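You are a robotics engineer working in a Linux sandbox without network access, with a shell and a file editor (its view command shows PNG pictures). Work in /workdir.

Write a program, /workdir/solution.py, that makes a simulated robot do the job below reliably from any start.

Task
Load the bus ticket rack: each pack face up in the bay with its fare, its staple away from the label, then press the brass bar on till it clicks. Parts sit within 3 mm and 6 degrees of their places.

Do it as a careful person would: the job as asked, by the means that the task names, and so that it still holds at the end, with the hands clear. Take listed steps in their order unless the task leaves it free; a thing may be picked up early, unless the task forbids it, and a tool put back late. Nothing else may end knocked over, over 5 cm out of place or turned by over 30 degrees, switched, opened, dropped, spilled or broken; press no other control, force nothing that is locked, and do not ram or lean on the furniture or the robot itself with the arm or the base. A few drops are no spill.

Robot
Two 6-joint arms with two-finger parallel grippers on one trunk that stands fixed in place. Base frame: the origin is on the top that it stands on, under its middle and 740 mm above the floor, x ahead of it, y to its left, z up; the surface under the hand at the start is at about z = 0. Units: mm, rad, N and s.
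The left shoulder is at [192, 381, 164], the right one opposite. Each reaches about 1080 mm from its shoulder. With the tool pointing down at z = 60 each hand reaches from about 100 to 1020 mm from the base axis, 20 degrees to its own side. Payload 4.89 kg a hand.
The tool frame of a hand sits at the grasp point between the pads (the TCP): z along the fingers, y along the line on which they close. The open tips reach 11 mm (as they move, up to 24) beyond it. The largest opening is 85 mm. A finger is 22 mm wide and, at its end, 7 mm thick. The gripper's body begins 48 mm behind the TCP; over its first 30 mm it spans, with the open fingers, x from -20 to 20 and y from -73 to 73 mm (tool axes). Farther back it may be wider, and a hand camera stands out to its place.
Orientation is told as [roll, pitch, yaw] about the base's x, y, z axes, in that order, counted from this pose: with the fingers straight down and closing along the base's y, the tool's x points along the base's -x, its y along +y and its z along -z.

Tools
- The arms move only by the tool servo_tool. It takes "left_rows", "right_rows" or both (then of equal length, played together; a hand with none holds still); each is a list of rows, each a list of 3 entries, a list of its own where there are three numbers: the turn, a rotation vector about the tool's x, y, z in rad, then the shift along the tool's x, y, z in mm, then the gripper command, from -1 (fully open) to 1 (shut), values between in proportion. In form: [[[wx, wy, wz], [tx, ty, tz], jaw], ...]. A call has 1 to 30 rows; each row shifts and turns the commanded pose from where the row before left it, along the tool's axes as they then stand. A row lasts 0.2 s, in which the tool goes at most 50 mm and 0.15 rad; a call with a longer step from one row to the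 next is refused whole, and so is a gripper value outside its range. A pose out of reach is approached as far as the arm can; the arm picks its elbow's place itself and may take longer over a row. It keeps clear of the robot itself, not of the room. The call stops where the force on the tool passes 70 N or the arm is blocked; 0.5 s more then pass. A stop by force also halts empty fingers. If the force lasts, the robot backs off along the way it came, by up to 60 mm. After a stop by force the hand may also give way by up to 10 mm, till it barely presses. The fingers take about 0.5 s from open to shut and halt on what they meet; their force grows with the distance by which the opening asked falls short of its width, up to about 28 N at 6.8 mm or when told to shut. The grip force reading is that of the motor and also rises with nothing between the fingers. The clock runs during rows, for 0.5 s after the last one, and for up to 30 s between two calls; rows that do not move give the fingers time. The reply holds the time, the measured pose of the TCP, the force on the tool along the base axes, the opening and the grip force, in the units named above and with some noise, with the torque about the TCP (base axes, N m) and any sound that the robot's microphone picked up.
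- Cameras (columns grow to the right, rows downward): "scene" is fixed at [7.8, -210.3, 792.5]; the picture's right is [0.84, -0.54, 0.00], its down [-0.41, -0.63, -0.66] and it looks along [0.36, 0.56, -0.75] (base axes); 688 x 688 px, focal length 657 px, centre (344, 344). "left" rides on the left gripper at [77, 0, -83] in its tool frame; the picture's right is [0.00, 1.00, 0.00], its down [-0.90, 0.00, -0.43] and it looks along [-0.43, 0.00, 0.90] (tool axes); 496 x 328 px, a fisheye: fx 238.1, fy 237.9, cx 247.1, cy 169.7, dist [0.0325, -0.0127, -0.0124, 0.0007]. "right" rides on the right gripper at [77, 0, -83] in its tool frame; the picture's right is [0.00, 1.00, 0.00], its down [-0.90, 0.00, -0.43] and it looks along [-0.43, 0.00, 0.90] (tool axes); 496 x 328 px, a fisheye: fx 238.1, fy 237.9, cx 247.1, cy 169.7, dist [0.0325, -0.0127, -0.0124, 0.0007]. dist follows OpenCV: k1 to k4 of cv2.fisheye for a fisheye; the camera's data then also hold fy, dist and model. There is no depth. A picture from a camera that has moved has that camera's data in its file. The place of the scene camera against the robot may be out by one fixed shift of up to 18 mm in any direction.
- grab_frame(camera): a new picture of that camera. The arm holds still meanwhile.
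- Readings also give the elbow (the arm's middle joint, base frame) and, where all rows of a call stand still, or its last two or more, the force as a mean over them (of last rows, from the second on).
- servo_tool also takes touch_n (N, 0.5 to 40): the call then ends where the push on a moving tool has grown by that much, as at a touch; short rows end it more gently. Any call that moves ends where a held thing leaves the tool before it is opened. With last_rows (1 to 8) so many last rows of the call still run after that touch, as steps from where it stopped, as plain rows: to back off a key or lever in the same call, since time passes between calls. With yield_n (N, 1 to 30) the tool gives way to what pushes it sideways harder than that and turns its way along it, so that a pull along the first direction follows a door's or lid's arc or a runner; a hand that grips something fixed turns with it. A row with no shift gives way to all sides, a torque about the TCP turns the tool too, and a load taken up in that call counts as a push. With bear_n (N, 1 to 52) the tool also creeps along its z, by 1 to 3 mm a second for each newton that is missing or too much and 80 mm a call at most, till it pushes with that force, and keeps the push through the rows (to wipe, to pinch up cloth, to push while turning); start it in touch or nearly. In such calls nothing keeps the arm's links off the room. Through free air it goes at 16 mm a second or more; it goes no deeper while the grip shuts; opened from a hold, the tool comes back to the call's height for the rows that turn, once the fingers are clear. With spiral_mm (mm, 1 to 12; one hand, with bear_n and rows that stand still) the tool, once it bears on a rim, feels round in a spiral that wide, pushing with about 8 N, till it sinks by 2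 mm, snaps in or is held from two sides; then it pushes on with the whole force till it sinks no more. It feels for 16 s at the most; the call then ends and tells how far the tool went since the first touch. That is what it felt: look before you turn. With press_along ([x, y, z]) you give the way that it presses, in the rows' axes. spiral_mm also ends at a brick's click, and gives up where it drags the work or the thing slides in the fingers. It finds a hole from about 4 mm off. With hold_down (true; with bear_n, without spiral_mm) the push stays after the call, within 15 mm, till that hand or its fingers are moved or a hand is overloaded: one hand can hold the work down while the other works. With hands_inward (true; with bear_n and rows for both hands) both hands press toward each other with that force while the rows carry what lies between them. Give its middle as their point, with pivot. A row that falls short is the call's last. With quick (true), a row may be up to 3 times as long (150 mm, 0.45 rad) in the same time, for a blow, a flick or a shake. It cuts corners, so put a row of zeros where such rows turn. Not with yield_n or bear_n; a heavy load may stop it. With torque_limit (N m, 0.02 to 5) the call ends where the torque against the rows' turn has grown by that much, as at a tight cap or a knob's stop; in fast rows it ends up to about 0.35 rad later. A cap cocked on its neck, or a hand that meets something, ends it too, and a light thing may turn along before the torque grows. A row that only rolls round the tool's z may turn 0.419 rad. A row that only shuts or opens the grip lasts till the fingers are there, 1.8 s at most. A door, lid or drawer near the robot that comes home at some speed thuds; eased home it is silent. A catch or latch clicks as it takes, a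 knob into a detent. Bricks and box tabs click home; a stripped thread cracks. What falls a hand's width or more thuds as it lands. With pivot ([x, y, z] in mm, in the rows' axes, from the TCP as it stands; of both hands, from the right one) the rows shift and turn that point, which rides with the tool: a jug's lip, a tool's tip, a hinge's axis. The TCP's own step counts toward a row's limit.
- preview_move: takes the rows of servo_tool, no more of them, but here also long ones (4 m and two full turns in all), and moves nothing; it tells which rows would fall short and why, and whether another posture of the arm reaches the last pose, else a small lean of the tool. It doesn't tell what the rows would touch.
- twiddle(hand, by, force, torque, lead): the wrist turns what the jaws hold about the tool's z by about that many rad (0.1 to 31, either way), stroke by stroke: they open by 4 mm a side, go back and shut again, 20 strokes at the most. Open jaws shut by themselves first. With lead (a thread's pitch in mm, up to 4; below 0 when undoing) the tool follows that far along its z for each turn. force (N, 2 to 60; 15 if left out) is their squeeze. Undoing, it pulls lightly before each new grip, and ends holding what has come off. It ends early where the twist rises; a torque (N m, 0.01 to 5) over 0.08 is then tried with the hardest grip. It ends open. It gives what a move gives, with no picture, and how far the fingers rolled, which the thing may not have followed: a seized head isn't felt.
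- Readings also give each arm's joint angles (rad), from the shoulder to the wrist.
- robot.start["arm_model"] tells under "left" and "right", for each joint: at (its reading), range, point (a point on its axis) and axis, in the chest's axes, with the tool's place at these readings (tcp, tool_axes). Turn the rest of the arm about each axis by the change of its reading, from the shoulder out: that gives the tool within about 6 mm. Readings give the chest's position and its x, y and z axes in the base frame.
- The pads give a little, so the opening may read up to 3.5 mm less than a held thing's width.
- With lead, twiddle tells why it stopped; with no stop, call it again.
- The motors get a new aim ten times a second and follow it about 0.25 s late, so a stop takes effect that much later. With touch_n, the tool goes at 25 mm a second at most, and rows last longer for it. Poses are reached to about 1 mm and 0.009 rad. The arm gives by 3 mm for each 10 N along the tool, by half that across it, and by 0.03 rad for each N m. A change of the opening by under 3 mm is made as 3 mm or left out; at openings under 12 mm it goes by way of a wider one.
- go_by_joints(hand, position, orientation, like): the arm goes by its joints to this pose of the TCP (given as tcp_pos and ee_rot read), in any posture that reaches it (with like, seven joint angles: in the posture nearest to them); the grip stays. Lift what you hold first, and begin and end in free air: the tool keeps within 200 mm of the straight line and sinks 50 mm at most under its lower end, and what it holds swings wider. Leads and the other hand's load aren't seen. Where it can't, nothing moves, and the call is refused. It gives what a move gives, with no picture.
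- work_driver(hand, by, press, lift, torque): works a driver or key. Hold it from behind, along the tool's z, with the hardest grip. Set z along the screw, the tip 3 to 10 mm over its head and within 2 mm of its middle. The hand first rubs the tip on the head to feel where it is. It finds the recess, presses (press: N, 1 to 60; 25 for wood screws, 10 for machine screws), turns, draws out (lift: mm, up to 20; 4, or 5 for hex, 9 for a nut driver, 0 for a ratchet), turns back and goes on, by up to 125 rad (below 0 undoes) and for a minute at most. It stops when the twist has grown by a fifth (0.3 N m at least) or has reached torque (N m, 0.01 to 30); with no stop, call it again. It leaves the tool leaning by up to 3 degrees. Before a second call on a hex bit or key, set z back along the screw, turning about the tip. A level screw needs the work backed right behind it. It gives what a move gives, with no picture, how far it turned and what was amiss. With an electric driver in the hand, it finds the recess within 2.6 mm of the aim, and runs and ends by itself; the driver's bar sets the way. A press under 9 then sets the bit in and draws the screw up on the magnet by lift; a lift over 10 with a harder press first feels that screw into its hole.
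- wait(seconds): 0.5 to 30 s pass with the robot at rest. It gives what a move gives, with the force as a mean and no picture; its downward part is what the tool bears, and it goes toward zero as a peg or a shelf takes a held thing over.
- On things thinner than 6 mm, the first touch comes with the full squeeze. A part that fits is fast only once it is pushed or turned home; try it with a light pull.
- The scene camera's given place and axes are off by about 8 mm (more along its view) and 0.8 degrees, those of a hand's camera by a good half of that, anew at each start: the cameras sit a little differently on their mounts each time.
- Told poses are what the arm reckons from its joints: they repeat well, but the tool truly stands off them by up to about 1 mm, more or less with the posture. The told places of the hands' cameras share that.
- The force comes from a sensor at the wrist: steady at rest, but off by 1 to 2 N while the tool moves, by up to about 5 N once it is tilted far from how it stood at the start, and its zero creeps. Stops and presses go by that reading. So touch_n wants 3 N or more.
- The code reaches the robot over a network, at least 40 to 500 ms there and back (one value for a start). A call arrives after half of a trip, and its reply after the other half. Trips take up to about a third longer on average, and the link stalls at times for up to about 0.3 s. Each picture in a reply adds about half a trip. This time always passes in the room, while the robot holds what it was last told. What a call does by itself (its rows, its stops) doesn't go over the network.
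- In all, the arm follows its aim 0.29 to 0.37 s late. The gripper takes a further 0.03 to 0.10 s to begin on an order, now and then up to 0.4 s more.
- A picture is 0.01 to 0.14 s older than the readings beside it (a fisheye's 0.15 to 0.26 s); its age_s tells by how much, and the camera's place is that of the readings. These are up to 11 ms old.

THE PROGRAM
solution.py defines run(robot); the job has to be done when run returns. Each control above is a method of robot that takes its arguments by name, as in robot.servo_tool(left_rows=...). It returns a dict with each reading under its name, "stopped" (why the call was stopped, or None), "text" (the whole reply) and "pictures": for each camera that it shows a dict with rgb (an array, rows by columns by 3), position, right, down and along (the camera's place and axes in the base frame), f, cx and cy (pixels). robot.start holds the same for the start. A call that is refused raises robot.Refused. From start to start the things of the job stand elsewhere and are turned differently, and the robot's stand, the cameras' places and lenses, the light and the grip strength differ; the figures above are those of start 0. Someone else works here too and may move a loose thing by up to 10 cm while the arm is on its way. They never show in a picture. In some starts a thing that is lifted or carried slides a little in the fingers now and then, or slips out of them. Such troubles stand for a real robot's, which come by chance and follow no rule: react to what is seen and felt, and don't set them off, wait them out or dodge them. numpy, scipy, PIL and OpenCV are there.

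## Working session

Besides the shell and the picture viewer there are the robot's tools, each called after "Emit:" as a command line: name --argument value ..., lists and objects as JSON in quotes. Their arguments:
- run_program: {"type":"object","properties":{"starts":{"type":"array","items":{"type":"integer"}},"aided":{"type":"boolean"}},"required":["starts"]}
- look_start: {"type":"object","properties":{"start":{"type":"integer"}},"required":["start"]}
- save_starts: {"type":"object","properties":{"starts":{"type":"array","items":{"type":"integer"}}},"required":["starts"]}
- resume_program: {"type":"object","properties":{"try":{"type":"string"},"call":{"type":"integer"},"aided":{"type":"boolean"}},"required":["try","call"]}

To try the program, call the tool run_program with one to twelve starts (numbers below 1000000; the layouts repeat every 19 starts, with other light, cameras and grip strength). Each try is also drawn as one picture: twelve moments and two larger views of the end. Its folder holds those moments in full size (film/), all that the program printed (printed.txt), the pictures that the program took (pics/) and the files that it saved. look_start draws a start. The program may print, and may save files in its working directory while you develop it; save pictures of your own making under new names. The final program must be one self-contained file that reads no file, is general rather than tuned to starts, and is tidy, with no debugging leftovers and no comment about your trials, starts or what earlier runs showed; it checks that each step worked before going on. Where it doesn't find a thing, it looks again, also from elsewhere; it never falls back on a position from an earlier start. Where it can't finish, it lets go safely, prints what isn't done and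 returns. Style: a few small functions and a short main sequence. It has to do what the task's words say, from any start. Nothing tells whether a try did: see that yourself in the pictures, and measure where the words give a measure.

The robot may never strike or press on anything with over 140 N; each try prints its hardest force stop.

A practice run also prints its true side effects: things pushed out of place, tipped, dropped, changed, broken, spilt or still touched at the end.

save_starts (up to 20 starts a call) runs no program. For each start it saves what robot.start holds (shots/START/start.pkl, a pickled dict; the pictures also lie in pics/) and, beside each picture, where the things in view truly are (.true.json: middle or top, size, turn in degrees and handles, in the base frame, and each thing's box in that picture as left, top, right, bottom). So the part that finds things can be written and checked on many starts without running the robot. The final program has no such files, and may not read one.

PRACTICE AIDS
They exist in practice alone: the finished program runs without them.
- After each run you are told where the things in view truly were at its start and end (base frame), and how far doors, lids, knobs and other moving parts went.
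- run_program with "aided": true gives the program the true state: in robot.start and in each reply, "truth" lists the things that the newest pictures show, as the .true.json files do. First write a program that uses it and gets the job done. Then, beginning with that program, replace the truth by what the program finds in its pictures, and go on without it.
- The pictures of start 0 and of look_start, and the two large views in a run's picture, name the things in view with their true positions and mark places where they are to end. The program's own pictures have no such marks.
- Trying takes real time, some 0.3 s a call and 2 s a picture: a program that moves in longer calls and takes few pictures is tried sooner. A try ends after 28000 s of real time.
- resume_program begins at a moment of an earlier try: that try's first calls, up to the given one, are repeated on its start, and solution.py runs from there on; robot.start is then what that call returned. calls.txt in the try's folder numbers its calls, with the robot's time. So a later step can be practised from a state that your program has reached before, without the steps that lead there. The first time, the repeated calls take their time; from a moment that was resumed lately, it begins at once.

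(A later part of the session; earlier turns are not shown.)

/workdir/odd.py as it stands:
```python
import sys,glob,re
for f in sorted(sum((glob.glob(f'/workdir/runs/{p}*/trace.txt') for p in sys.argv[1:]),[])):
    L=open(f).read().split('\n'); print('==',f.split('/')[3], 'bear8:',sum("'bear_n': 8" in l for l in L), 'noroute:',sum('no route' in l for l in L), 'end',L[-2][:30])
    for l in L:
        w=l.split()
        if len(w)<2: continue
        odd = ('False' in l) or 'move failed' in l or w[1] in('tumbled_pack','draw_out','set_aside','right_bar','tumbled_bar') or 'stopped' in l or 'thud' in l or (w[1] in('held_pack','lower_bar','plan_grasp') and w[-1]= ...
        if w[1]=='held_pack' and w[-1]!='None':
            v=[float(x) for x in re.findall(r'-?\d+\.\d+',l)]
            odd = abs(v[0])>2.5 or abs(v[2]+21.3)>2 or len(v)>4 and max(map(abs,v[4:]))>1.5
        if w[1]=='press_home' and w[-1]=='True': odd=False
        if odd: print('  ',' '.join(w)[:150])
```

Emit:
run_program --starts '[170,171,172,173,174,175,176,177,178,179,180,181]'

```text
start 170: the program ran to its end; ended at 371 s after 224 calls; force stops 0; side effects: none; picture: runs/023_start170/film.png
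truly, at the start (base frame, mm): ticket rack middle [391.0, 241.0, 23.0], turned -93.0 degrees; cream ticket pack middle [167.0, 207.0, 7.0], turned 43.0 degrees; yellow ticket pack middle [273.0, 553.0, 7.0], turned -160.0 degrees; purple ticket pack middle [432.0, 14.0, 7.0], turned -79.0 degrees; orange ticket pack middle [272.0, 345.0, 7.0], turned -129.0 degrees; green ticket pack middle [210.0, 92.0, 7.0], turned -7.0 degrees; blue ticket pack middle [314.0, -54.0, 7.0], turned -116.0 degrees; keeper bar middle [480.0, 230.0, 11.0], turned -88.0 degrees; letter r block middle [325.0, -112.0, 12.0], turned -101.0 degrees; letter k block middle [455.0, -175.0, 12.0], turned -95.0 degrees; letter j block middle [390.0, -175.0, 12.0], turned -93.0 degrees; leaflet middle [619.0, 312.0, 133.0], turned -93.0 degrees; letter l block middle [325.0, -175.0, 12.0], turned -96.0 degrees; letter u block middle [260.0, -112.0, 12.0], turned -83.0 degrees; letter u block middle [260.0, -175.0, 12.0], turned -101.0 degrees
truly, at the end (base frame, mm): ticket rack middle [391.0, 241.0, 23.0], turned -93.0 degrees; cream ticket pack middle [405.0, 366.0, 27.0], turned -93.0 degrees; yellow ticket pack middle [402.0, 316.0, 27.0], turned -93.0 degrees; purple ticket pack middle [399.0, 266.0, 27.0], turned -93.0 degrees; orange ticket pack middle [398.0, 217.0, 27.0], turned -92.0 degrees; green ticket pack middle [395.0, 167.0, 27.0], turned -93.0 degrees; blue ticket pack middle [393.0, 116.0, 27.0], turned -93.0 degrees; keeper bar middle [412.0, 240.0, 46.0], turned -93.0 degrees; leaflet middle [619.0, 312.0, 133.0], turned -93.0 degrees; leaflet middle [639.0, -330.0, 133.0], turned -90.0 degrees; type chase middle [375.0, -330.0, 8.0], turned -90.0 degrees; letter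 k block middle [455.0, -175.0, 12.0], turned -95.0 degrees; letter j block middle [390.0, -175.0, 12.0], turned -93.0 degrees; letter l block middle [325.0, -175.0, 12.0], turned -96.0 degrees; letter u block middle [260.0, -175.0, 12.0], turned -101.0 degrees; letter r block middle [325.0, -112.0, 12.0], turned -101.0 degrees
Done: all six packs are in their bays and the bar has clicked on.

start 171: the program ran to its end; ended at 438 s after 337 calls; force stops 0; side effects: none; picture: runs/023_start171/film.png
truly, at the start (base frame, mm): ticket rack middle [373.0, 225.0, 23.0], turned -87.0 degrees; cream ticket pack middle [213.0, 200.0, 7.0], turned 85.0 degrees; yellow ticket pack middle [365.0, 474.0, 7.0], turned -10.0 degrees; purple ticket pack middle [225.0, 112.0, 7.0], turned -42.0 degrees; orange ticket pack middle [259.0, 343.0, 7.0], turned -92.0 degrees; green ticket pack middle [96.0, 313.0, 7.0], turned -102.0 degrees; blue ticket pack middle [234.0, 285.0, 7.0], turned -106.0 degrees; keeper bar middle [468.0, 239.0, 11.0], turned -89.0 degrees; leaflet middle [618.0, 213.0, 133.0], turned -93.0 degrees; letter r block middle [325.0, -112.0, 12.0], turned -101.0 degrees; letter k block middle [455.0, -175.0, 12.0], turned -95.0 degrees; letter j block middle [390.0, -175.0, 12.0], turned -93.0 degrees; letter u block middle [260.0, -112.0, 12.0], turned -83.0 degrees; letter l block middle [325.0, -175.0, 12.0], turned -96.0 degrees; letter u block middle [260.0, -175.0, 12.0], turned -101.0 degrees
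truly, at the end (base frame, mm): ticket rack middle [373.0, 225.0, 23.0], turned -87.0 degrees; cream ticket pack middle [374.0, 350.0, 27.0], turned -87.0 degrees; yellow ticket pack middle [376.0, 300.0, 27.0], turned -87.0 degrees; purple ticket pack middle [380.0, 250.0, 27.0], turned -87.0 degrees; orange ticket pack middle [382.0, 200.0, 27.0], turned -87.0 degrees; green ticket pack middle [384.0, 150.0, 27.0], turned -88.0 degrees; blue ticket pack middle [387.0, 101.0, 27.0], turned -87.0 degrees; keeper bar middle [394.0, 226.0, 46.0], turned -87.0 degrees; leaflet middle [618.0, 213.0, 133.0], turned -93.0 degrees; leaflet middle [639.0, -330.0, 133.0], turned -90.0 degrees; type chase middle [375.0, -330.0, 8.0], turned -90.0 degrees; letter k block middle [455.0, -175.0, 12.0], turned -95.0 degrees; letter j block middle [390.0, -175.0, 12.0], turned -93.0 degrees; letter l block middle [325.0, -175.0, 12.0], turned -96.0 degrees; letter u block middle [260.0, -175.0, 12.0], turned -101.0 degrees; letter r block middle [325.0, -112.0, 12.0], turned -101.0 degrees
Done: all six packs are in their bays and the bar has clicked on.

start 172: the program ran to its end; ended at 574 s after 317 calls; force stops 0; side effects: none; picture: runs/023_start172/film.png
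truly, at the start (base frame, mm): ticket rack middle [371.0, 253.0, 23.0], turned -88.0 degrees; cream ticket pack middle [142.0, 242.0, 7.0], turned 162.0 degrees; yellow ticket pack middle [229.0, 269.0, 7.0], turned -168.0 degrees; purple ticket pack middle [194.0, -40.0, 7.0], turned 24.0 degrees; orange ticket pack middle [169.0, 349.0, 7.0], turned 99.0 degrees; green ticket pack middle [205.0, 61.0, 7.0], turned 25.0 degrees; blue ticket pack middle [260.0, 458.0, 7.0], turned -102.0 degrees; keeper bar middle [470.0, 341.0, 11.0], turned 91.0 degrees; leaflet middle [627.0, 280.0, 133.0], turned -90.0 degrees; letter r block middle [325.0, -112.0, 12.0], turned -101.0 degrees; letter k block middle [455.0, -175.0, 12.0], turned -95.0 degrees; letter j block middle [390.0, -175.0, 12.0], turned -93.0 degrees; letter u block middle [260.0, -112.0, 12.0], turned -83.0 degrees; letter l block middle [325.0, -175.0, 12.0], turned -96.0 degrees; letter u block middle [260.0, -175.0, 12.0], turned -101.0 degrees
truly, at the end (base frame, mm): ticket rack middle [371.0, 253.0, 23.0], turned -88.0 degrees; cream ticket pack middle [375.0, 379.0, 27.0], turned -88.0 degrees; yellow ticket pack middle [377.0, 329.0, 27.0], turned -89.0 degrees; purple ticket pack middle [379.0, 279.0, 27.0], turned -89.0 degrees; orange ticket pack middle [380.0, 229.0, 27.0], turned -89.0 degrees; green ticket pack middle [382.0, 179.0, 27.0], turned -89.0 degrees; blue ticket pack middle [382.0, 129.0, 27.0], turned -88.0 degrees; keeper bar middle [393.0, 254.0, 46.0], turned 92.0 degrees; leaflet middle [627.0, 280.0, 133.0], turned -90.0 degrees; leaflet middle [639.0, -330.0, 133.0], turned -90.0 degrees; type chase middle [375.0, -330.0, 8.0], turned -90.0 degrees; letter k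 block middle [455.0, -175.0, 12.0], turned -95.0 degrees; letter j block middle [390.0, -175.0, 12.0], turned -93.0 degrees; letter l block middle [325.0, -175.0, 12.0], turned -96.0 degrees; letter u block middle [260.0, -175.0, 12.0], turned -101.0 degrees; letter r block middle [325.0, -112.0, 12.0], turned -101.0 degrees
Done: all six packs are in their bays and the bar has clicked on.

start 173: the program ran to its end; ended at 921 s after 507 calls; force stops 0; side effects: none; picture: runs/023_start173/film.png
truly, at the start (base frame, mm): ticket rack middle [378.0, 248.0, 23.0], turned -90.0 degrees; cream ticket pack middle [198.0, 410.0, 7.0], turned -88.0 degrees; yellow ticket pack middle [248.0, 336.0, 7.0], turned -72.0 degrees; purple ticket pack middle [248.0, 248.0, 7.0], turned -14.0 degrees; orange ticket pack middle [353.0, 526.0, 7.0], turned 4.0 degrees; green ticket pack middle [263.0, 147.0, 7.0], turned -60.0 degrees; blue ticket pack middle [174.0, 181.0, 7.0], turned 171.0 degrees; keeper bar middle [480.0, 299.0, 11.0], turned -93.0 degrees; leaflet middle [622.0, 161.0, 133.0], turned -88.0 degrees; letter r block middle [325.0, -112.0, 12.0], turned -101.0 degrees; letter k block middle [455.0, -175.0, 12.0], turned -95.0 degrees; letter j block middle [390.0, -175.0, 12.0], turned -93.0 degrees; letter u block middle [260.0, -112.0, 12.0], turned -83.0 degrees; letter l block middle [325.0, -175.0, 12.0], turned -96.0 degrees; letter u block middle [260.0, -175.0, 12.0], turned -101.0 degrees
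truly, at the end (base frame, mm): ticket rack middle [379.0, 248.0, 23.0], turned -90.0 degrees; cream ticket pack middle [386.0, 373.0, 27.0], turned -90.0 degrees; yellow ticket pack middle [387.0, 323.0, 27.0], turned -90.0 degrees; purple ticket pack middle [387.0, 273.0, 27.0], turned -90.0 degrees; orange ticket pack middle [387.0, 223.0, 27.0], turned -90.0 degrees; green ticket pack middle [388.0, 173.0, 27.0], turned -90.0 degrees; blue ticket pack middle [388.0, 123.0, 27.0], turned -90.0 degrees; keeper bar middle [401.0, 248.0, 46.0], turned -90.0 degrees; leaflet middle [639.0, -330.0, 133.0], turned -90.0 degrees; type chase middle [375.0, -330.0, 8.0], turned -90.0 degrees; leaflet middle [622.0, 161.0, 133.0], turned -88.0 degrees; letter k block middle [455.0, -175.0, 12.0], turned -95.0 degrees; letter j block middle [390.0, -175.0, 12.0], turned -93.0 degrees; letter l block middle [325.0, -175.0, 12.0], turned -96.0 degrees; letter u block middle [260.0, -175.0, 12.0], turned -101.0 degrees; letter r block middle [325.0, -112.0, 12.0], turned -101.0 degrees
Not done: the bar is not seen pressed on. Packs not loaded: none; the bar is not known to be on.

start 174: the program ran to its end; ended at 436 s after 254 calls; force stops 0; side effects: none; picture: runs/023_start174/film.png
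truly, at the start (base frame, mm): ticket rack middle [383.0, 228.0, 23.0], turned -91.0 degrees; cream ticket pack middle [277.0, 386.0, 7.0], turned -87.0 degrees; yellow ticket pack middle [167.0, 216.0, 7.0], turned -174.0 degrees; purple ticket pack middle [239.0, 67.0, 7.0], turned 156.0 degrees; orange ticket pack middle [204.0, 427.0, 7.0], turned 170.0 degrees; green ticket pack middle [266.0, 150.0, 7.0], turned -85.0 degrees; blue ticket pack middle [219.0, 321.0, 7.0], turned -109.0 degrees; keeper bar middle [491.0, 268.0, 11.0], turned -96.0 degrees; leaflet middle [634.0, 220.0, 133.0], turned -90.0 degrees; letter r block middle [325.0, -112.0, 12.0], turned -101.0 degrees; letter k block middle [455.0, -175.0, 12.0], turned -95.0 degrees; letter j block middle [390.0, -175.0, 12.0], turned -93.0 degrees; letter u block middle [260.0, -112.0, 12.0], turned -83.0 degrees; letter l block middle [325.0, -175.0, 12.0], turned -96.0 degrees
truly, at the end (base frame, mm): ticket rack middle [383.0, 228.0, 23.0], turned -91.0 degrees; cream ticket pack middle [394.0, 353.0, 27.0], turned -91.0 degrees; yellow ticket pack middle [393.0, 303.0, 27.0], turned -92.0 degrees; purple ticket pack middle [391.0, 253.0, 27.0], turned -92.0 degrees; orange ticket pack middle [390.0, 202.0, 27.0], turned -92.0 degrees; green ticket pack middle [389.0, 153.0, 27.0], turned -91.0 degrees; blue ticket pack middle [387.0, 103.0, 27.0], turned -91.0 degrees; keeper bar middle [404.0, 228.0, 46.0], turned -91.0 degrees; leaflet middle [634.0, 220.0, 133.0], turned -90.0 degrees; letter r block middle [325.0, -112.0, 12.0], turned -101.0 degrees
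Done: all six packs are in their bays and the bar has clicked on.

start 175: the program ran to its end; ended at 417 s after 263 calls; force stops 0; side effects: none; picture: runs/023_start175/film.png
truly, at the start (base frame, mm): ticket rack middle [379.0, 189.0, 23.0], turned -86.0 degrees; cream ticket pack middle [289.0, 518.0, 7.0], turned -64.0 degrees; yellow ticket pack middle [250.0, 255.0, 7.0], turned 179.0 degrees; purple ticket pack middle [269.0, 1.0, 7.0], turned 9.0 degrees; orange ticket pack middle [195.0, 353.0, 7.0], turned 100.0 degrees; green ticket pack middle [256.0, 141.0, 7.0], turned -59.0 degrees; blue ticket pack middle [147.0, 280.0, 7.0], turned 113.0 degrees; keeper bar middle [514.0, 290.0, 11.0], turned -91.0 degrees; letter r block middle [325.0, -112.0, 12.0], turned -101.0 degrees; letter u block middle [260.0, -112.0, 12.0], turned -83.0 degrees; leaflet middle [643.0, 213.0, 133.0], turned -91.0 degrees; letter j block middle [390.0, -175.0, 12.0], turned -93.0 degrees; letter l block middle [325.0, -175.0, 12.0], turned -96.0 degrees; letter k block middle [455.0, -175.0, 12.0], turned -95.0 degrees; letter u block middle [260.0, -175.0, 12.0], turned -101.0 degrees
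truly, at the end (base frame, mm): ticket rack middle [379.0, 189.0, 23.0], turned -86.0 degrees; cream ticket pack middle [379.0, 314.0, 27.0], turned -86.0 degrees; yellow ticket pack middle [382.0, 265.0, 27.0], turned -86.0 degrees; purple ticket pack middle [386.0, 215.0, 27.0], turned -86.0 degrees; orange ticket pack middle [389.0, 165.0, 27.0], turned -86.0 degrees; green ticket pack middle [393.0, 115.0, 27.0], turned -86.0 degrees; blue ticket pack middle [395.0, 65.0, 27.0], turned -85.0 degrees; keeper bar middle [401.0, 190.0, 46.0], turned -86.0 degrees; leaflet middle [639.0, -330.0, 133.0], turned -90.0 degrees; leaflet middle [643.0, 213.0, 133.0], turned -91.0 degrees; type chase middle [375.0, -330.0, 8.0], turned -90.0 degrees; letter k block middle [455.0, -175.0, 12.0], turned -95.0 degrees; letter j block middle [390.0, -175.0, 12.0], turned -93.0 degrees; letter l block middle [325.0, -175.0, 12.0], turned -96.0 degrees; letter u block middle [260.0, -175.0, 12.0], turned -101.0 degrees; letter r block middle [325.0, -112.0, 12.0], turned -101.0 degrees
Done: all six packs are in their bays and the bar has clicked on.

start 176: the program ran to its end; ended at 376 s after 200 calls; force stops 0; side effects: none; picture: runs/023_start176/film.png
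truly, at the start (base frame, mm): ticket rack middle [382.0, 219.0, 23.0], turned -91.0 degrees; cream ticket pack middle [186.0, 152.0, 7.0], turned 55.0 degrees; yellow ticket pack middle [263.0, 243.0, 7.0], turned -113.0 degrees; purple ticket pack middle [376.0, -52.0, 7.0], turned -22.0 degrees; orange ticket pack middle [218.0, 370.0, 7.0], turned -76.0 degrees; green ticket pack middle [273.0, -5.0, 7.0], turned -104.0 degrees; blue ticket pack middle [135.0, 20.0, 7.0], turned -177.0 degrees; keeper bar middle [466.0, 169.0, 11.0], turned -91.0 degrees; letter r block middle [325.0, -162.0, 12.0], turned -101.0 degrees; letter k block middle [455.0, -225.0, 12.0], turned -95.0 degrees; letter j block middle [390.0, -225.0, 12.0], turned -93.0 degrees; leaflet middle [640.0, 258.0, 133.0], turned -92.0 degrees; letter u block middle [260.0, -162.0, 12.0], turned -83.0 degrees; letter l block middle [325.0, -225.0, 12.0], turned -96.0 degrees; letter u block middle [260.0, -225.0, 12.0], turned -101.0 degrees
truly, at the end (base frame, mm): ticket rack middle [382.0, 220.0, 23.0], turned -91.0 degrees; cream ticket pack middle [392.0, 345.0, 27.0], turned -91.0 degrees; yellow ticket pack middle [391.0, 295.0, 27.0], turned -91.0 degrees; purple ticket pack middle [391.0, 245.0, 27.0], turned -91.0 degrees; orange ticket pack middle [390.0, 194.0, 27.0], turned -91.0 degrees; green ticket pack middle [389.0, 145.0, 27.0], turned -91.0 degrees; blue ticket pack middle [388.0, 95.0, 27.0], turned -91.0 degrees; keeper bar middle [404.0, 219.0, 46.0], turned -91.0 degrees; leaflet middle [640.0, 258.0, 133.0], turned -92.0 degrees
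Done: all six packs are in their bays and the bar has clicked on.

start 177: the program ran to its end; ended at 430 s after 294 calls; force stops 0; side effects: none; picture: runs/023_start177/film.png
truly, at the start (base frame, mm): ticket rack middle [371.0, 255.0, 23.0], turned -95.0 degrees; cream ticket pack middle [246.0, 280.0, 7.0], turned 68.0 degrees; yellow ticket pack middle [240.0, 216.0, 7.0], turned 95.0 degrees; purple ticket pack middle [142.0, 124.0, 7.0], turned 154.0 degrees; orange ticket pack middle [112.0, 287.0, 7.0], turned 132.0 degrees; green ticket pack middle [265.0, -62.0, 7.0], turned -89.0 degrees; blue ticket pack middle [399.0, -34.0, 7.0], turned 1.0 degrees; keeper bar middle [473.0, 260.0, 11.0], turned -91.0 degrees; leaflet middle [639.0, 248.0, 133.0], turned -91.0 degrees; letter r block middle [325.0, -112.0, 12.0], turned -101.0 degrees; letter k block middle [455.0, -175.0, 12.0], turned -95.0 degrees; letter j block middle [390.0, -175.0, 12.0], turned -93.0 degrees; letter l block middle [325.0, -175.0, 12.0], turned -96.0 degrees; letter u block middle [260.0, -112.0, 12.0], turned -83.0 degrees; letter u block middle [260.0, -175.0, 12.0], turned -101.0 degrees; leaflet middle [639.0, -330.0, 133.0], turned -90.0 degrees
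truly, at the end (base frame, mm): ticket rack middle [371.0, 256.0, 23.0], turned -95.0 degrees; cream ticket pack middle [390.0, 380.0, 27.0], turned -95.0 degrees; yellow ticket pack middle [386.0, 330.0, 27.0], turned -95.0 degrees; purple ticket pack middle [381.0, 280.0, 27.0], turned -96.0 degrees; orange ticket pack middle [377.0, 230.0, 27.0], turned -96.0 degrees; green ticket pack middle [372.0, 180.0, 27.0], turned -95.0 degrees; blue ticket pack middle [368.0, 131.0, 27.0], turned -95.0 degrees; keeper bar middle [393.0, 254.0, 46.0], turned -95.0 degrees; leaflet middle [639.0, 248.0, 133.0], turned -91.0 degrees; letter r block middle [323.0, -112.0, 12.0], turned -99.0 degrees
Done: all six packs are in their bays and the bar has clicked on.

start 178: the program ran to its end; ended at 391 s after 241 calls; force stops 0; side effects: none; picture: runs/023_start178/film.png
truly, at the start (base frame, mm): ticket rack middle [377.0, 230.0, 23.0], turned -90.0 degrees; cream ticket pack middle [283.0, -15.0, 7.0], turned -50.0 degrees; yellow ticket pack middle [220.0, 183.0, 7.0], turned 89.0 degrees; purple ticket pack middle [189.0, 79.0, 7.0], turned -72.0 degrees; orange ticket pack middle [329.0, 462.0, 7.0], turned 168.0 degrees; green ticket pack middle [287.0, 238.0, 7.0], turned -4.0 degrees; blue ticket pack middle [235.0, 366.0, 7.0], turned 63.0 degrees; keeper bar middle [478.0, 205.0, 11.0], turned -89.0 degrees; leaflet middle [610.0, 225.0, 133.0], turned -90.0 degrees; letter r block middle [325.0, -112.0, 12.0], turned -101.0 degrees; letter k block middle [455.0, -175.0, 12.0], turned -95.0 degrees; letter j block middle [390.0, -175.0, 12.0], turned -93.0 degrees; letter u block middle [260.0, -112.0, 12.0], turned -83.0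 degrees; letter l block middle [325.0, -175.0, 12.0], turned -96.0 degrees; letter u block middle [260.0, -175.0, 12.0], turned -101.0 degrees
truly, at the end (base frame, mm): ticket rack middle [378.0, 230.0, 23.0], turned -90.0 degrees; cream ticket pack middle [386.0, 355.0, 27.0], turned -90.0 degrees; yellow ticket pack middle [386.0, 305.0, 27.0], turned -90.0 degrees; purple ticket pack middle [385.0, 255.0, 27.0], turned -90.0 degrees; orange ticket pack middle [385.0, 205.0, 27.0], turned -90.0 degrees; green ticket pack middle [385.0, 155.0, 27.0], turned -90.0 degrees; blue ticket pack middle [386.0, 105.0, 27.0], turned -90.0 degrees; keeper bar middle [399.0, 230.0, 46.0], turned -90.0 degrees; leaflet middle [610.0, 225.0, 133.0], turned -90.0 degrees; leaflet middle [639.0, -330.0, 133.0], turned -90.0 degrees; type chase middle [375.0, -330.0, 8.0], turned -90.0 degrees; letter k block middle [455.0, -175.0, 12.0], turned -95.0 degrees; letter j block middle [390.0, -175.0, 12.0], turned -93.0 degrees; letter l block middle [325.0, -175.0, 12.0], turned -96.0 degrees; letter u block middle [260.0, -175.0, 12.0], turned -101.0 degrees; letter r block middle [325.0, -112.0, 12.0], turned -101.0 degrees
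Done: all six packs are in their bays and the bar has clicked on.

start 179: the program ran to its end; ended at 357 s after 213 calls; force stops 0; side effects: none; picture: runs/023_start179/film.png
truly, at the start (base frame, mm): ticket rack middle [388.0, 232.0, 23.0], turned -93.0 degrees; cream ticket pack middle [249.0, 441.0, 7.0], turned -73.0 degrees; yellow ticket pack middle [293.0, 314.0, 7.0], turned 174.0 degrees; purple ticket pack middle [461.0, -26.0, 7.0], turned -49.0 degrees; orange ticket pack middle [270.0, 19.0, 7.0], turned -46.0 degrees; green ticket pack middle [199.0, 357.0, 7.0], turned -136.0 degrees; blue ticket pack middle [278.0, 140.0, 7.0], turned -166.0 degrees; keeper bar middle [482.0, 276.0, 11.0], turned -90.0 degrees; leaflet middle [625.0, 261.0, 133.0], turned -93.0 degrees; letter r block middle [325.0, -112.0, 12.0], turned -101.0 degrees; letter k block middle [455.0, -175.0, 12.0], turned -95.0 degrees; letter j block middle [390.0, -175.0, 12.0], turned -93.0 degrees; letter u block middle [260.0, -112.0, 12.0], turned -83.0 degrees; letter l block middle [325.0, -175.0, 12.0], turned -96.0 degrees; letter u block middle [260.0, -175.0, 12.0], turned -101.0 degrees
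truly, at the end (base frame, mm): ticket rack middle [388.0, 232.0, 23.0], turned -93.0 degrees; cream ticket pack middle [402.0, 357.0, 27.0], turned -93.0 degrees; yellow ticket pack middle [400.0, 307.0, 27.0], turned -93.0 degrees; purple ticket pack middle [397.0, 257.0, 27.0], turned -93.0 degrees; orange ticket pack middle [395.0, 207.0, 27.0], turned -93.0 degrees; green ticket pack middle [392.0, 157.0, 27.0], turned -93.0 degrees; blue ticket pack middle [390.0, 107.0, 27.0], turned -93.0 degrees; keeper bar middle [410.0, 231.0, 46.0], turned -93.0 degrees; leaflet middle [625.0, 261.0, 133.0], turned -93.0 degrees; letter r block middle [325.0, -112.0, 12.0], turned -101.0 degrees
Done: all six packs are in their bays and the bar has clicked on.

start 180: the program ran to its end; ended at 412 s after 236 calls; force stops 0; side effects: none; picture: runs/023_start180/film.png
truly, at the start (base frame, mm): ticket rack middle [384.0, 257.0, 23.0], turned -88.0 degrees; cream ticket pack middle [295.0, 14.0, 7.0], turned -169.0 degrees; yellow ticket pack middle [139.0, 262.0, 7.0], turned -78.0 degrees; purple ticket pack middle [259.0, 162.0, 7.0], turned -81.0 degrees; orange ticket pack middle [344.0, 538.0, 7.0], turned -128.0 degrees; green ticket pack middle [160.0, 2.0, 7.0], turned 127.0 degrees; blue ticket pack middle [233.0, 278.0, 7.0], turned -45.0 degrees; keeper bar middle [488.0, 183.0, 11.0], turned -94.0 degrees; letter r block middle [325.0, -112.0, 12.0], turned -101.0 degrees; letter u block middle [260.0, -112.0, 12.0], turned -83.0 degrees; letter j block middle [390.0, -175.0, 12.0], turned -93.0 degrees; letter l block middle [325.0, -175.0, 12.0], turned -96.0 degrees; letter k block middle [455.0, -175.0, 12.0], turned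 -95.0 degrees; letter u block middle [260.0, -175.0, 12.0], turned -101.0 degrees; leaflet middle [641.0, 235.0, 133.0], turned -91.0 degrees
truly, at the end (base frame, mm): ticket rack middle [384.0, 257.0, 23.0], turned -88.0 degrees; cream ticket pack middle [388.0, 382.0, 27.0], turned -87.0 degrees; yellow ticket pack middle [389.0, 332.0, 27.0], turned -88.0 degrees; purple ticket pack middle [391.0, 282.0, 27.0], turned -88.0 degrees; orange ticket pack middle [393.0, 233.0, 27.0], turned -88.0 degrees; green ticket pack middle [395.0, 183.0, 27.0], turned -88.0 degrees; blue ticket pack middle [397.0, 133.0, 27.0], turned -88.0 degrees; keeper bar middle [406.0, 258.0, 46.0], turned -88.0 degrees; leaflet middle [641.0, 235.0, 133.0], turned -91.0 degrees; leaflet middle [639.0, -330.0, 133.0], turned -90.0 degrees; type chase middle [375.0, -330.0, 8.0], turned -90.0 degrees; letter k block middle [455.0, -175.0, 12.0], turned -95.0 degrees; letter j block middle [390.0, -175.0, 12.0], turned -93.0 degrees; letter l block middle [325.0, -175.0, 12.0], turned -96.0 degrees; letter u block middle [260.0, -175.0, 12.0], turned -101.0 degrees; letter r block middle [325.0, -112.0, 12.0], turned -101.0 degrees
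Done: all six packs are in their bays and the bar has clicked on.

start 181: the program ran to its end; ended at 463 s after 239 calls; force stops 0; side effects: none; picture: runs/023_start181/film.png
truly, at the start (base frame, mm): ticket rack middle [378.0, 194.0, 23.0], turned -90.0 degrees; cream ticket pack middle [197.0, 345.0, 7.0], turned -166.0 degrees; yellow ticket pack middle [323.0, 475.0, 7.0], turned 26.0 degrees; purple ticket pack middle [185.0, 70.0, 7.0], turned -42.0 degrees; orange ticket pack middle [123.0, 239.0, 7.0], turned -39.0 degrees; green ticket pack middle [234.0, 245.0, 7.0], turned -57.0 degrees; blue ticket pack middle [242.0, -28.0, 7.0], turned 152.0 degrees; keeper bar middle [493.0, 128.0, 11.0], turned -102.0 degrees; leaflet middle [650.0, 214.0, 133.0], turned -90.0 degrees; letter r block middle [325.0, -112.0, 12.0], turned -101.0 degrees; letter k block middle [455.0, -175.0, 12.0], turned -95.0 degrees; letter j block middle [390.0, -175.0, 12.0], turned -93.0 degrees; letter u block middle [260.0, -112.0, 12.0], turned -83.0 degrees; letter l block middle [325.0, -175.0, 12.0], turned -96.0 degrees; letter u block middle [260.0, -175.0, 12.0], turned -101.0 degrees
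truly, at the end (base frame, mm): ticket rack middle [378.0, 194.0, 23.0], turned -90.0 degrees; cream ticket pack middle [386.0, 319.0, 27.0], turned -90.0 degrees; yellow ticket pack middle [386.0, 269.0, 27.0], turned -90.0 degrees; purple ticket pack middle [385.0, 219.0, 27.0], turned -90.0 degrees; orange ticket pack middle [385.0, 170.0, 27.0], turned -90.0 degrees; green ticket pack middle [386.0, 120.0, 27.0], turned -90.0 degrees; blue ticket pack middle [386.0, 69.0, 27.0], turned -90.0 degrees; keeper bar middle [400.0, 194.0, 46.0], turned -90.0 degrees; leaflet middle [639.0, -330.0, 133.0], turned -90.0 degrees; leaflet middle [650.0, 214.0, 133.0], turned -90.0 degrees; type chase middle [375.0, -330.0, 8.0], turned -90.0 degrees; letter k block middle [455.0, -175.0, 12.0], turned -95.0 degrees; letter j block middle [390.0, -175.0, 12.0], turned -93.0 degrees; letter l block middle [325.0, -175.0, 12.0], turned -96.0 degrees; letter u block middle [260.0, -175.0, 12.0], turned -101.0 degrees; letter r block middle [325.0, -112.0, 12.0], turned -101.0 degrees
Done: all six packs are in their bays and the bar has clicked on.
```

```bash
cd /workdir && python3 odd.py 023; echo; grep -n "check_bays" runs/023_start173/trace.txt; awk '/check_bays/{f=1} f' runs/023_start173/trace.txt | grep -v "fit_edges\|search\|look" | cut -c1-170 | head -120
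```

```text
== 023_start170 bear8: 1 noroute: 0 end 361 fit_bar -> None
== 023_start171 bear8: 0 noroute: 40 end 429 fit_bar -> None
   173 plan_grasp -> None
   199 plan_grasp -> None
   221 draw_out -> (152.5 257.3 7.0 -11.8)
== 023_start172 bear8: 2 noroute: 20 end 564 fit_bar -> None
   289 set_aside -> (169.5 0.5 11.1 -90.1 0.2 0.0)
   450 set_aside -> (169.5 -0.0 7.6 -90.0 0.2 0.0)
== 023_start173 bear8: 1 noroute: 8 end 912  press_home -> None
   248 set_aside -> (170.8 0.1 7.7 -89.7 0.1 -0.0)
   793 tumbled_bar -> (404.8 248.2 42.6 -0.5 2.0 2.0)
   865 lower_bar -> False
== 023_start174 bear8: 1 noroute: 14 end 426 fit_bar -> None
   308 set_aside -> (169.9 0.5 8.4 -0.0 0.0 0.2)
== 023_start175 bear8: 2 noroute: 3 end 407 fit_bar -> None
   204 set_aside -> (169.9 -0.4 7.4 -0.2 0.0 0.1)
== 023_start176 bear8: 2 noroute: 0 end 368 fit_bar -> None
   180 held_pack -> (-0.4 -0.2 -24.3 -0.0)
   287 held_pack -> (0.1 0.1 -24.3 0.0)
== 023_start177 bear8: 3 noroute: 8 end 421 fit_bar -> None
   130 take -> False
   162 set_aside -> (230.5 0.3 7.7 -0.1)
   206 servo {} (142.7 123.5 83.0 64.0 -0.2 0.0) [-0.3, -0.2, 0.6] 0.0 stopped in row 4 (right hand): the held thing left the tool; the commanded pose is
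   206 move failed (142.4 124.1 84.0 64.2) (142.7 123.5 83.0 64.0 -0.2 0.0) time: 206.0|left_tcp_pos: [-234.4, 690.5, 250.9]|left_ee_rot: [0.003, 0.002, 
   225 held_pack -> (-0.8 0.7 -23.7 -180.0)
   304 set_aside -> (169.9 0.2 10.5 -0.0)
   330 held_pack -> (0.3 0.2 -23.4 180.0)
   360 held_pack -> (0.9 -0.1 -23.9 -0.0)
== 023_start178 bear8: 2 noroute: 0 end 382 fit_bar -> None
   110 held_pack -> (-2.2 0.1 -19.2 180.0)
   121 held_pack -> (-2.0 -0.2 -18.9 180.0)
   129 held_pack -> (-2.3 0.2 -19.1 180.0)
   166 servo {'touch_n': 6} (385.7 305.1 56.6 -0.2) [-0.7, -0.3, 1.3] 0.0 stopped in row 3 (right hand): the held thing left the tool; the commanded pose
== 023_start179 bear8: 2 noroute: 2 end 347 fit_bar -> None
== 023_start180 bear8: 1 noroute: 0 end 403 fit_bar -> None
== 023_start181 bear8: 0 noroute: 0 end 453 fit_bar -> None
   236 servo {} (240.4 170.2 83.7 -81.4 0.2 0.3) [0.6, -0.2, 0.1] 0.0 stopped in row 6 (right hand): the held thing left the tool; the commanded pose is 
   236 move failed (385.0 319.4 84.0 0.2) (240.4 170.2 83.7 -81.4 0.2 0.3) time: 236.3|left_tcp_pos: [-234.8, 690.4, 270.0]|left_ee_rot: [-0.002, 0.0, 2.
   403 tumbled_bar -> (494.3 127.5 2.6 -12.0 -7.5 0.3)

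215:389 check_bays -> None
389 check_bays -> None
400  find_bar -> (479.9 299.0 2.5 -2.7 0.0 -0.1)
413   servo {'touch_n': 6} (480.5 299.0 31.6 -2.7 -0.2 0.1) [-0.5, -0.4, 0.5] 35.9 
417  take -> True
420   check_rack -> True
425   servo {'touch_n': 6} (401.8 248.0 79.9 0.2 -0.1 -0.1) [0.1, -0.1, -1.4] 18.1 
427   servo {'touch_n': 4} (401.6 248.0 76.5 0.2 -0.1 -0.2) [-0.2, -0.4, -1.6] 18.1 touch
429   servo {'bear_n': 10} (402.0 247.6 71.4 0.2 -0.1 0.2) [-0.8, -2.4, 3.2] 18.1 
429  lower_bar -> True
431   servo {'bear_n': 32} (402.7 247.7 69.9 0.2 -0.1 0.3) [-7.9, -0.5, 28.4] 18.1 
434   servo {'bear_n': 42} (402.8 247.6 69.7 0.2 0.0 0.5) [-7.9, -2.1, 39.2] 18.1 
434  press_home -> None
450   check_rack -> True
450  find_bar -> (401.6 248.7 42.6 -0.0 0.0 1.9)
462  servo {'touch_n': 6} (401.9 247.7 71.7 0.2 -0.1 0.2) [-0.2, -0.4, 0.5] 35.5 
467   servo {'bear_n': 32} (402.2 247.5 69.8 0.2 -0.2 0.6) [-6.3, -2.2, 33.4] 18.1 
470   servo {'bear_n': 42} (402.4 247.4 69.5 0.2 -0.1 0.8) [-9.0, -2.2, 44.6] 18.1 
470  press_home -> None
486   check_rack -> True
486  find_bar -> (402.0 248.6 42.8 -0.1 0.0 2.0)
499  servo {'touch_n': 6} (401.9 247.6 71.7 -0.3 -0.1 -0.1) [-0.2, -0.5, 0.5] 35.5 
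504   servo {'bear_n': 32} (402.3 247.5 70.0 -0.4 -0.2 0.2) [-5.8, -2.1, 30.8] 18.1 
506   servo {'bear_n': 42} (402.4 247.4 69.8 -0.4 -0.2 0.4) [-8.0, -2.4, 41.3] 18.1 
506  press_home -> None
522   check_rack -> True
522  find_bar -> (402.1 248.4 43.2 -0.1 0.0 2.1)
534  servo {'touch_n': 6} (402.3 247.7 72.3 -0.3 -0.2 -0.1) [-0.4, -0.7, 0.7] 35.5 
539   servo {'bear_n': 32} (402.8 247.6 69.9 -0.4 -0.4 0.4) [-5.4, 0.5, 32.8] 18.1 
542   servo {'bear_n': 42} (402.9 247.5 69.6 -0.3 -0.4 0.6) [-7.0, 0.2, 41.1] 18.1 
542  press_home -> None
558   check_rack -> True
558  find_bar -> (402.5 248.4 42.8 -0.2 0.0 1.9)
571  servo {'touch_n': 6} (402.4 247.7 71.9 -0.1 -0.1 0.1) [-0.4, -1.2, 0.6] 35.5 
576   servo {'bear_n': 32} (402.8 247.5 69.8 -0.2 -0.2 0.4) [-6.5, -2.6, 33.3] 18.1 
578   servo {'bear_n': 42} (402.9 247.4 69.4 -0.2 -0.2 0.5) [-8.4, -2.9, 41.5] 18.1 
578  press_home -> None
595   check_rack -> True
595  find_bar -> (402.5 248.3 43.2 -0.3 0.0 2.0)
608  servo {'touch_n': 6} (402.2 247.5 72.3 -0.1 -0.1 -0.1) [-0.6, -0.8, 0.3] 35.5 
612   servo {'bear_n': 32} (403.2 247.6 70.1 -0.2 0.2 0.6) [-6.5, -2.1, 30.5] 18.1 
615   servo {'bear_n': 42} (403.1 247.6 69.6 -0.3 0.0 0.7) [-8.8, -2.4, 41.3] 18.1 
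615  press_home -> None
631   check_rack -> True
631  find_bar -> (403.0 248.5 42.7 -0.4 0.0 2.0)
645  servo {'touch_n': 6} (403.4 247.6 71.7 -0.3 0.0 -0.1) [0.0, -0.8, 0.3] 35.5 
649   servo {'bear_n': 32} (403.9 247.4 70.0 -0.3 -0.1 0.3) [-6.2, -2.3, 33.1] 18.1 
652   servo {'bear_n': 42} (404.0 247.4 69.7 -0.3 0.0 0.5) [-7.7, -3.0, 41.5] 18.1 
652  press_home -> None
668   check_rack -> True
668  find_bar -> (403.4 248.4 42.7 -0.5 0.0 1.9)
680  servo {'touch_n': 6} (403.7 247.7 71.9 -0.4 0.1 0.0) [-0.5, -1.1, 0.6] 35.5 
685   servo {'bear_n': 32} (404.4 247.5 70.1 -0.4 0.0 0.5) [-6.3, -2.5, 33.3] 18.1 
687   servo {'bear_n': 42} (404.3 247.4 69.8 -0.5 -0.1 0.7) [-8.7, -2.9, 41.5] 18.1 
687  press_home -> None
703   check_rack -> True
703  find_bar -> (403.6 248.4 42.6 -0.5 0.0 2.1)
717  servo {'touch_n': 6} (403.6 247.7 72.0 -0.5 -0.2 0.0) [-0.7, -0.8, 0.3] 35.5 
722   servo {'bear_n': 32} (404.3 247.5 70.2 -0.5 -0.1 0.4) [-5.9, -2.6, 30.5] 18.1 
724   servo {'bear_n': 42} (404.4 247.5 69.9 -0.5 0.0 0.5) [-8.4, -2.9, 41.2] 18.1 
724  press_home -> None
740   check_rack -> True
740  find_bar -> (404.0 248.2 42.7 -0.5 0.0 2.2)
753  servo {'touch_n': 6} (403.9 247.4 71.5 -0.5 0.0 -0.1) [-0.6, -1.0, 0.2] 35.5 
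758   servo {'bear_n': 32} (404.7 247.2 70.0 -0.5 -0.1 0.3) [-6.0, -2.7, 30.4] 18.1 
760   servo {'bear_n': 42} (404.8 247.2 69.8 -0.6 -0.1 0.5) [-8.6, -3.2, 41.4] 18.1 
760  press_home -> None
776   check_rack -> True
793   tumbled_bar -> (404.8 248.2 42.6 -0.5 2.0 2.0)
793  find_bar -> (404.8 248.2 42.6 -0.5 2.0 2.0)
808   servo {'touch_n': 6} (405.9 246.8 72.3 -1.0 0.1 0.1) [-0.2, -0.8, 0.2] 35.5 
812  take -> True
813   check_rack -> True
818   servo {'touch_n': 6} (405.4 246.9 77.7 1.3 0.0 -0.1) [-0.5, -0.5, -1.7] 18.1 
820   servo {'touch_n': 4} (405.2 246.9 76.7 1.4) [-0.3, -0.6, -1.7] 18.1 touch
824   check_rack -> True
829   servo {'touch_n': 6} (404.7 247.9 78.9 0.8) [-0.6, -0.2, -2.2] 18.1 
831   servo {'touch_n': 4} (404.4 247.6 76.5 0.8 0.0 0.1) [-0.7, -0.9, -2.4] 18.1 touch
832   servo {'bear_n': 10} (404.7 248.0 71.8 0.9 0.0 -0.3) [-3.4, 0.5, 4.9] 18.1 
838   check_rack -> True
842   servo {'touch_n': 6} (413.6 246.8 70.6 -0.7 0.0 -0.4) [-0.4, -0.9, -2.3] 18.1 touch
846   check_rack -> True
851   servo {'touch_n': 6} (408.7 247.0 74.2 -1.2 -0.2 0.1) [0.0, -0.8, -2.3] 18.1 
853   servo {'touch_n': 4} (408.7 246.7 71.4 -1.3 0.2 -0.3) [-0.2, -0.8, -2.0] 18.1 touch
855   servo {'bear_n': 10} (409.5 246.2 70.9 -1.3 0.1 -0.2) [-2.7, 0.4, 7.8] 18.1 
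860   check_rack -> True
865   servo {'touch_n': 6} (408.8 246.9 76.0 -0.9 0.1 -0.1) [-0.4, -0.8, -1.8] 18.1 touch
865  lower_bar -> False
866  servo {'touch_n': 4} (409.0 247.1 75.7 -0.9 0.1 -0.1) [-0.4, -0.5, -2.3] 18.1 touch
879   check_rack -> True
879  find_bar -> (407.2 248.2 36.9 -2.0 0.0 -0.2)
893   servo {'touch_n': 6} (407.2 248.4 65.3 -2.0 0.1 0.0) [-0.2, -0.9, 0.3] 35.5 
897  take -> True
899   check_rack -> True
904   servo {'touch_n': 6} (401.2 248.0 79.7 0.5 -0.1 0.0) [-0.2, -0.6, -2.0] 18.1 
908   servo {'touch_n': 4} (400.8 247.9 67.4 0.5) [0.1, -0.6, -2.3] 18.1 touch
910   servo {'bear_n': 10} (401.1 247.7 67.1 0.5 -0.1 0.0) [-3.1, -0.2, 7.8] 18.1 
910  lower_bar -> True
912   servo {'bear_n': 32} (401.2 247.9 63.9 0.5 -0.1 0.0) [-9.1, 1.3, 28.8] 18.1  heard: snap
912  press_home -> None
```

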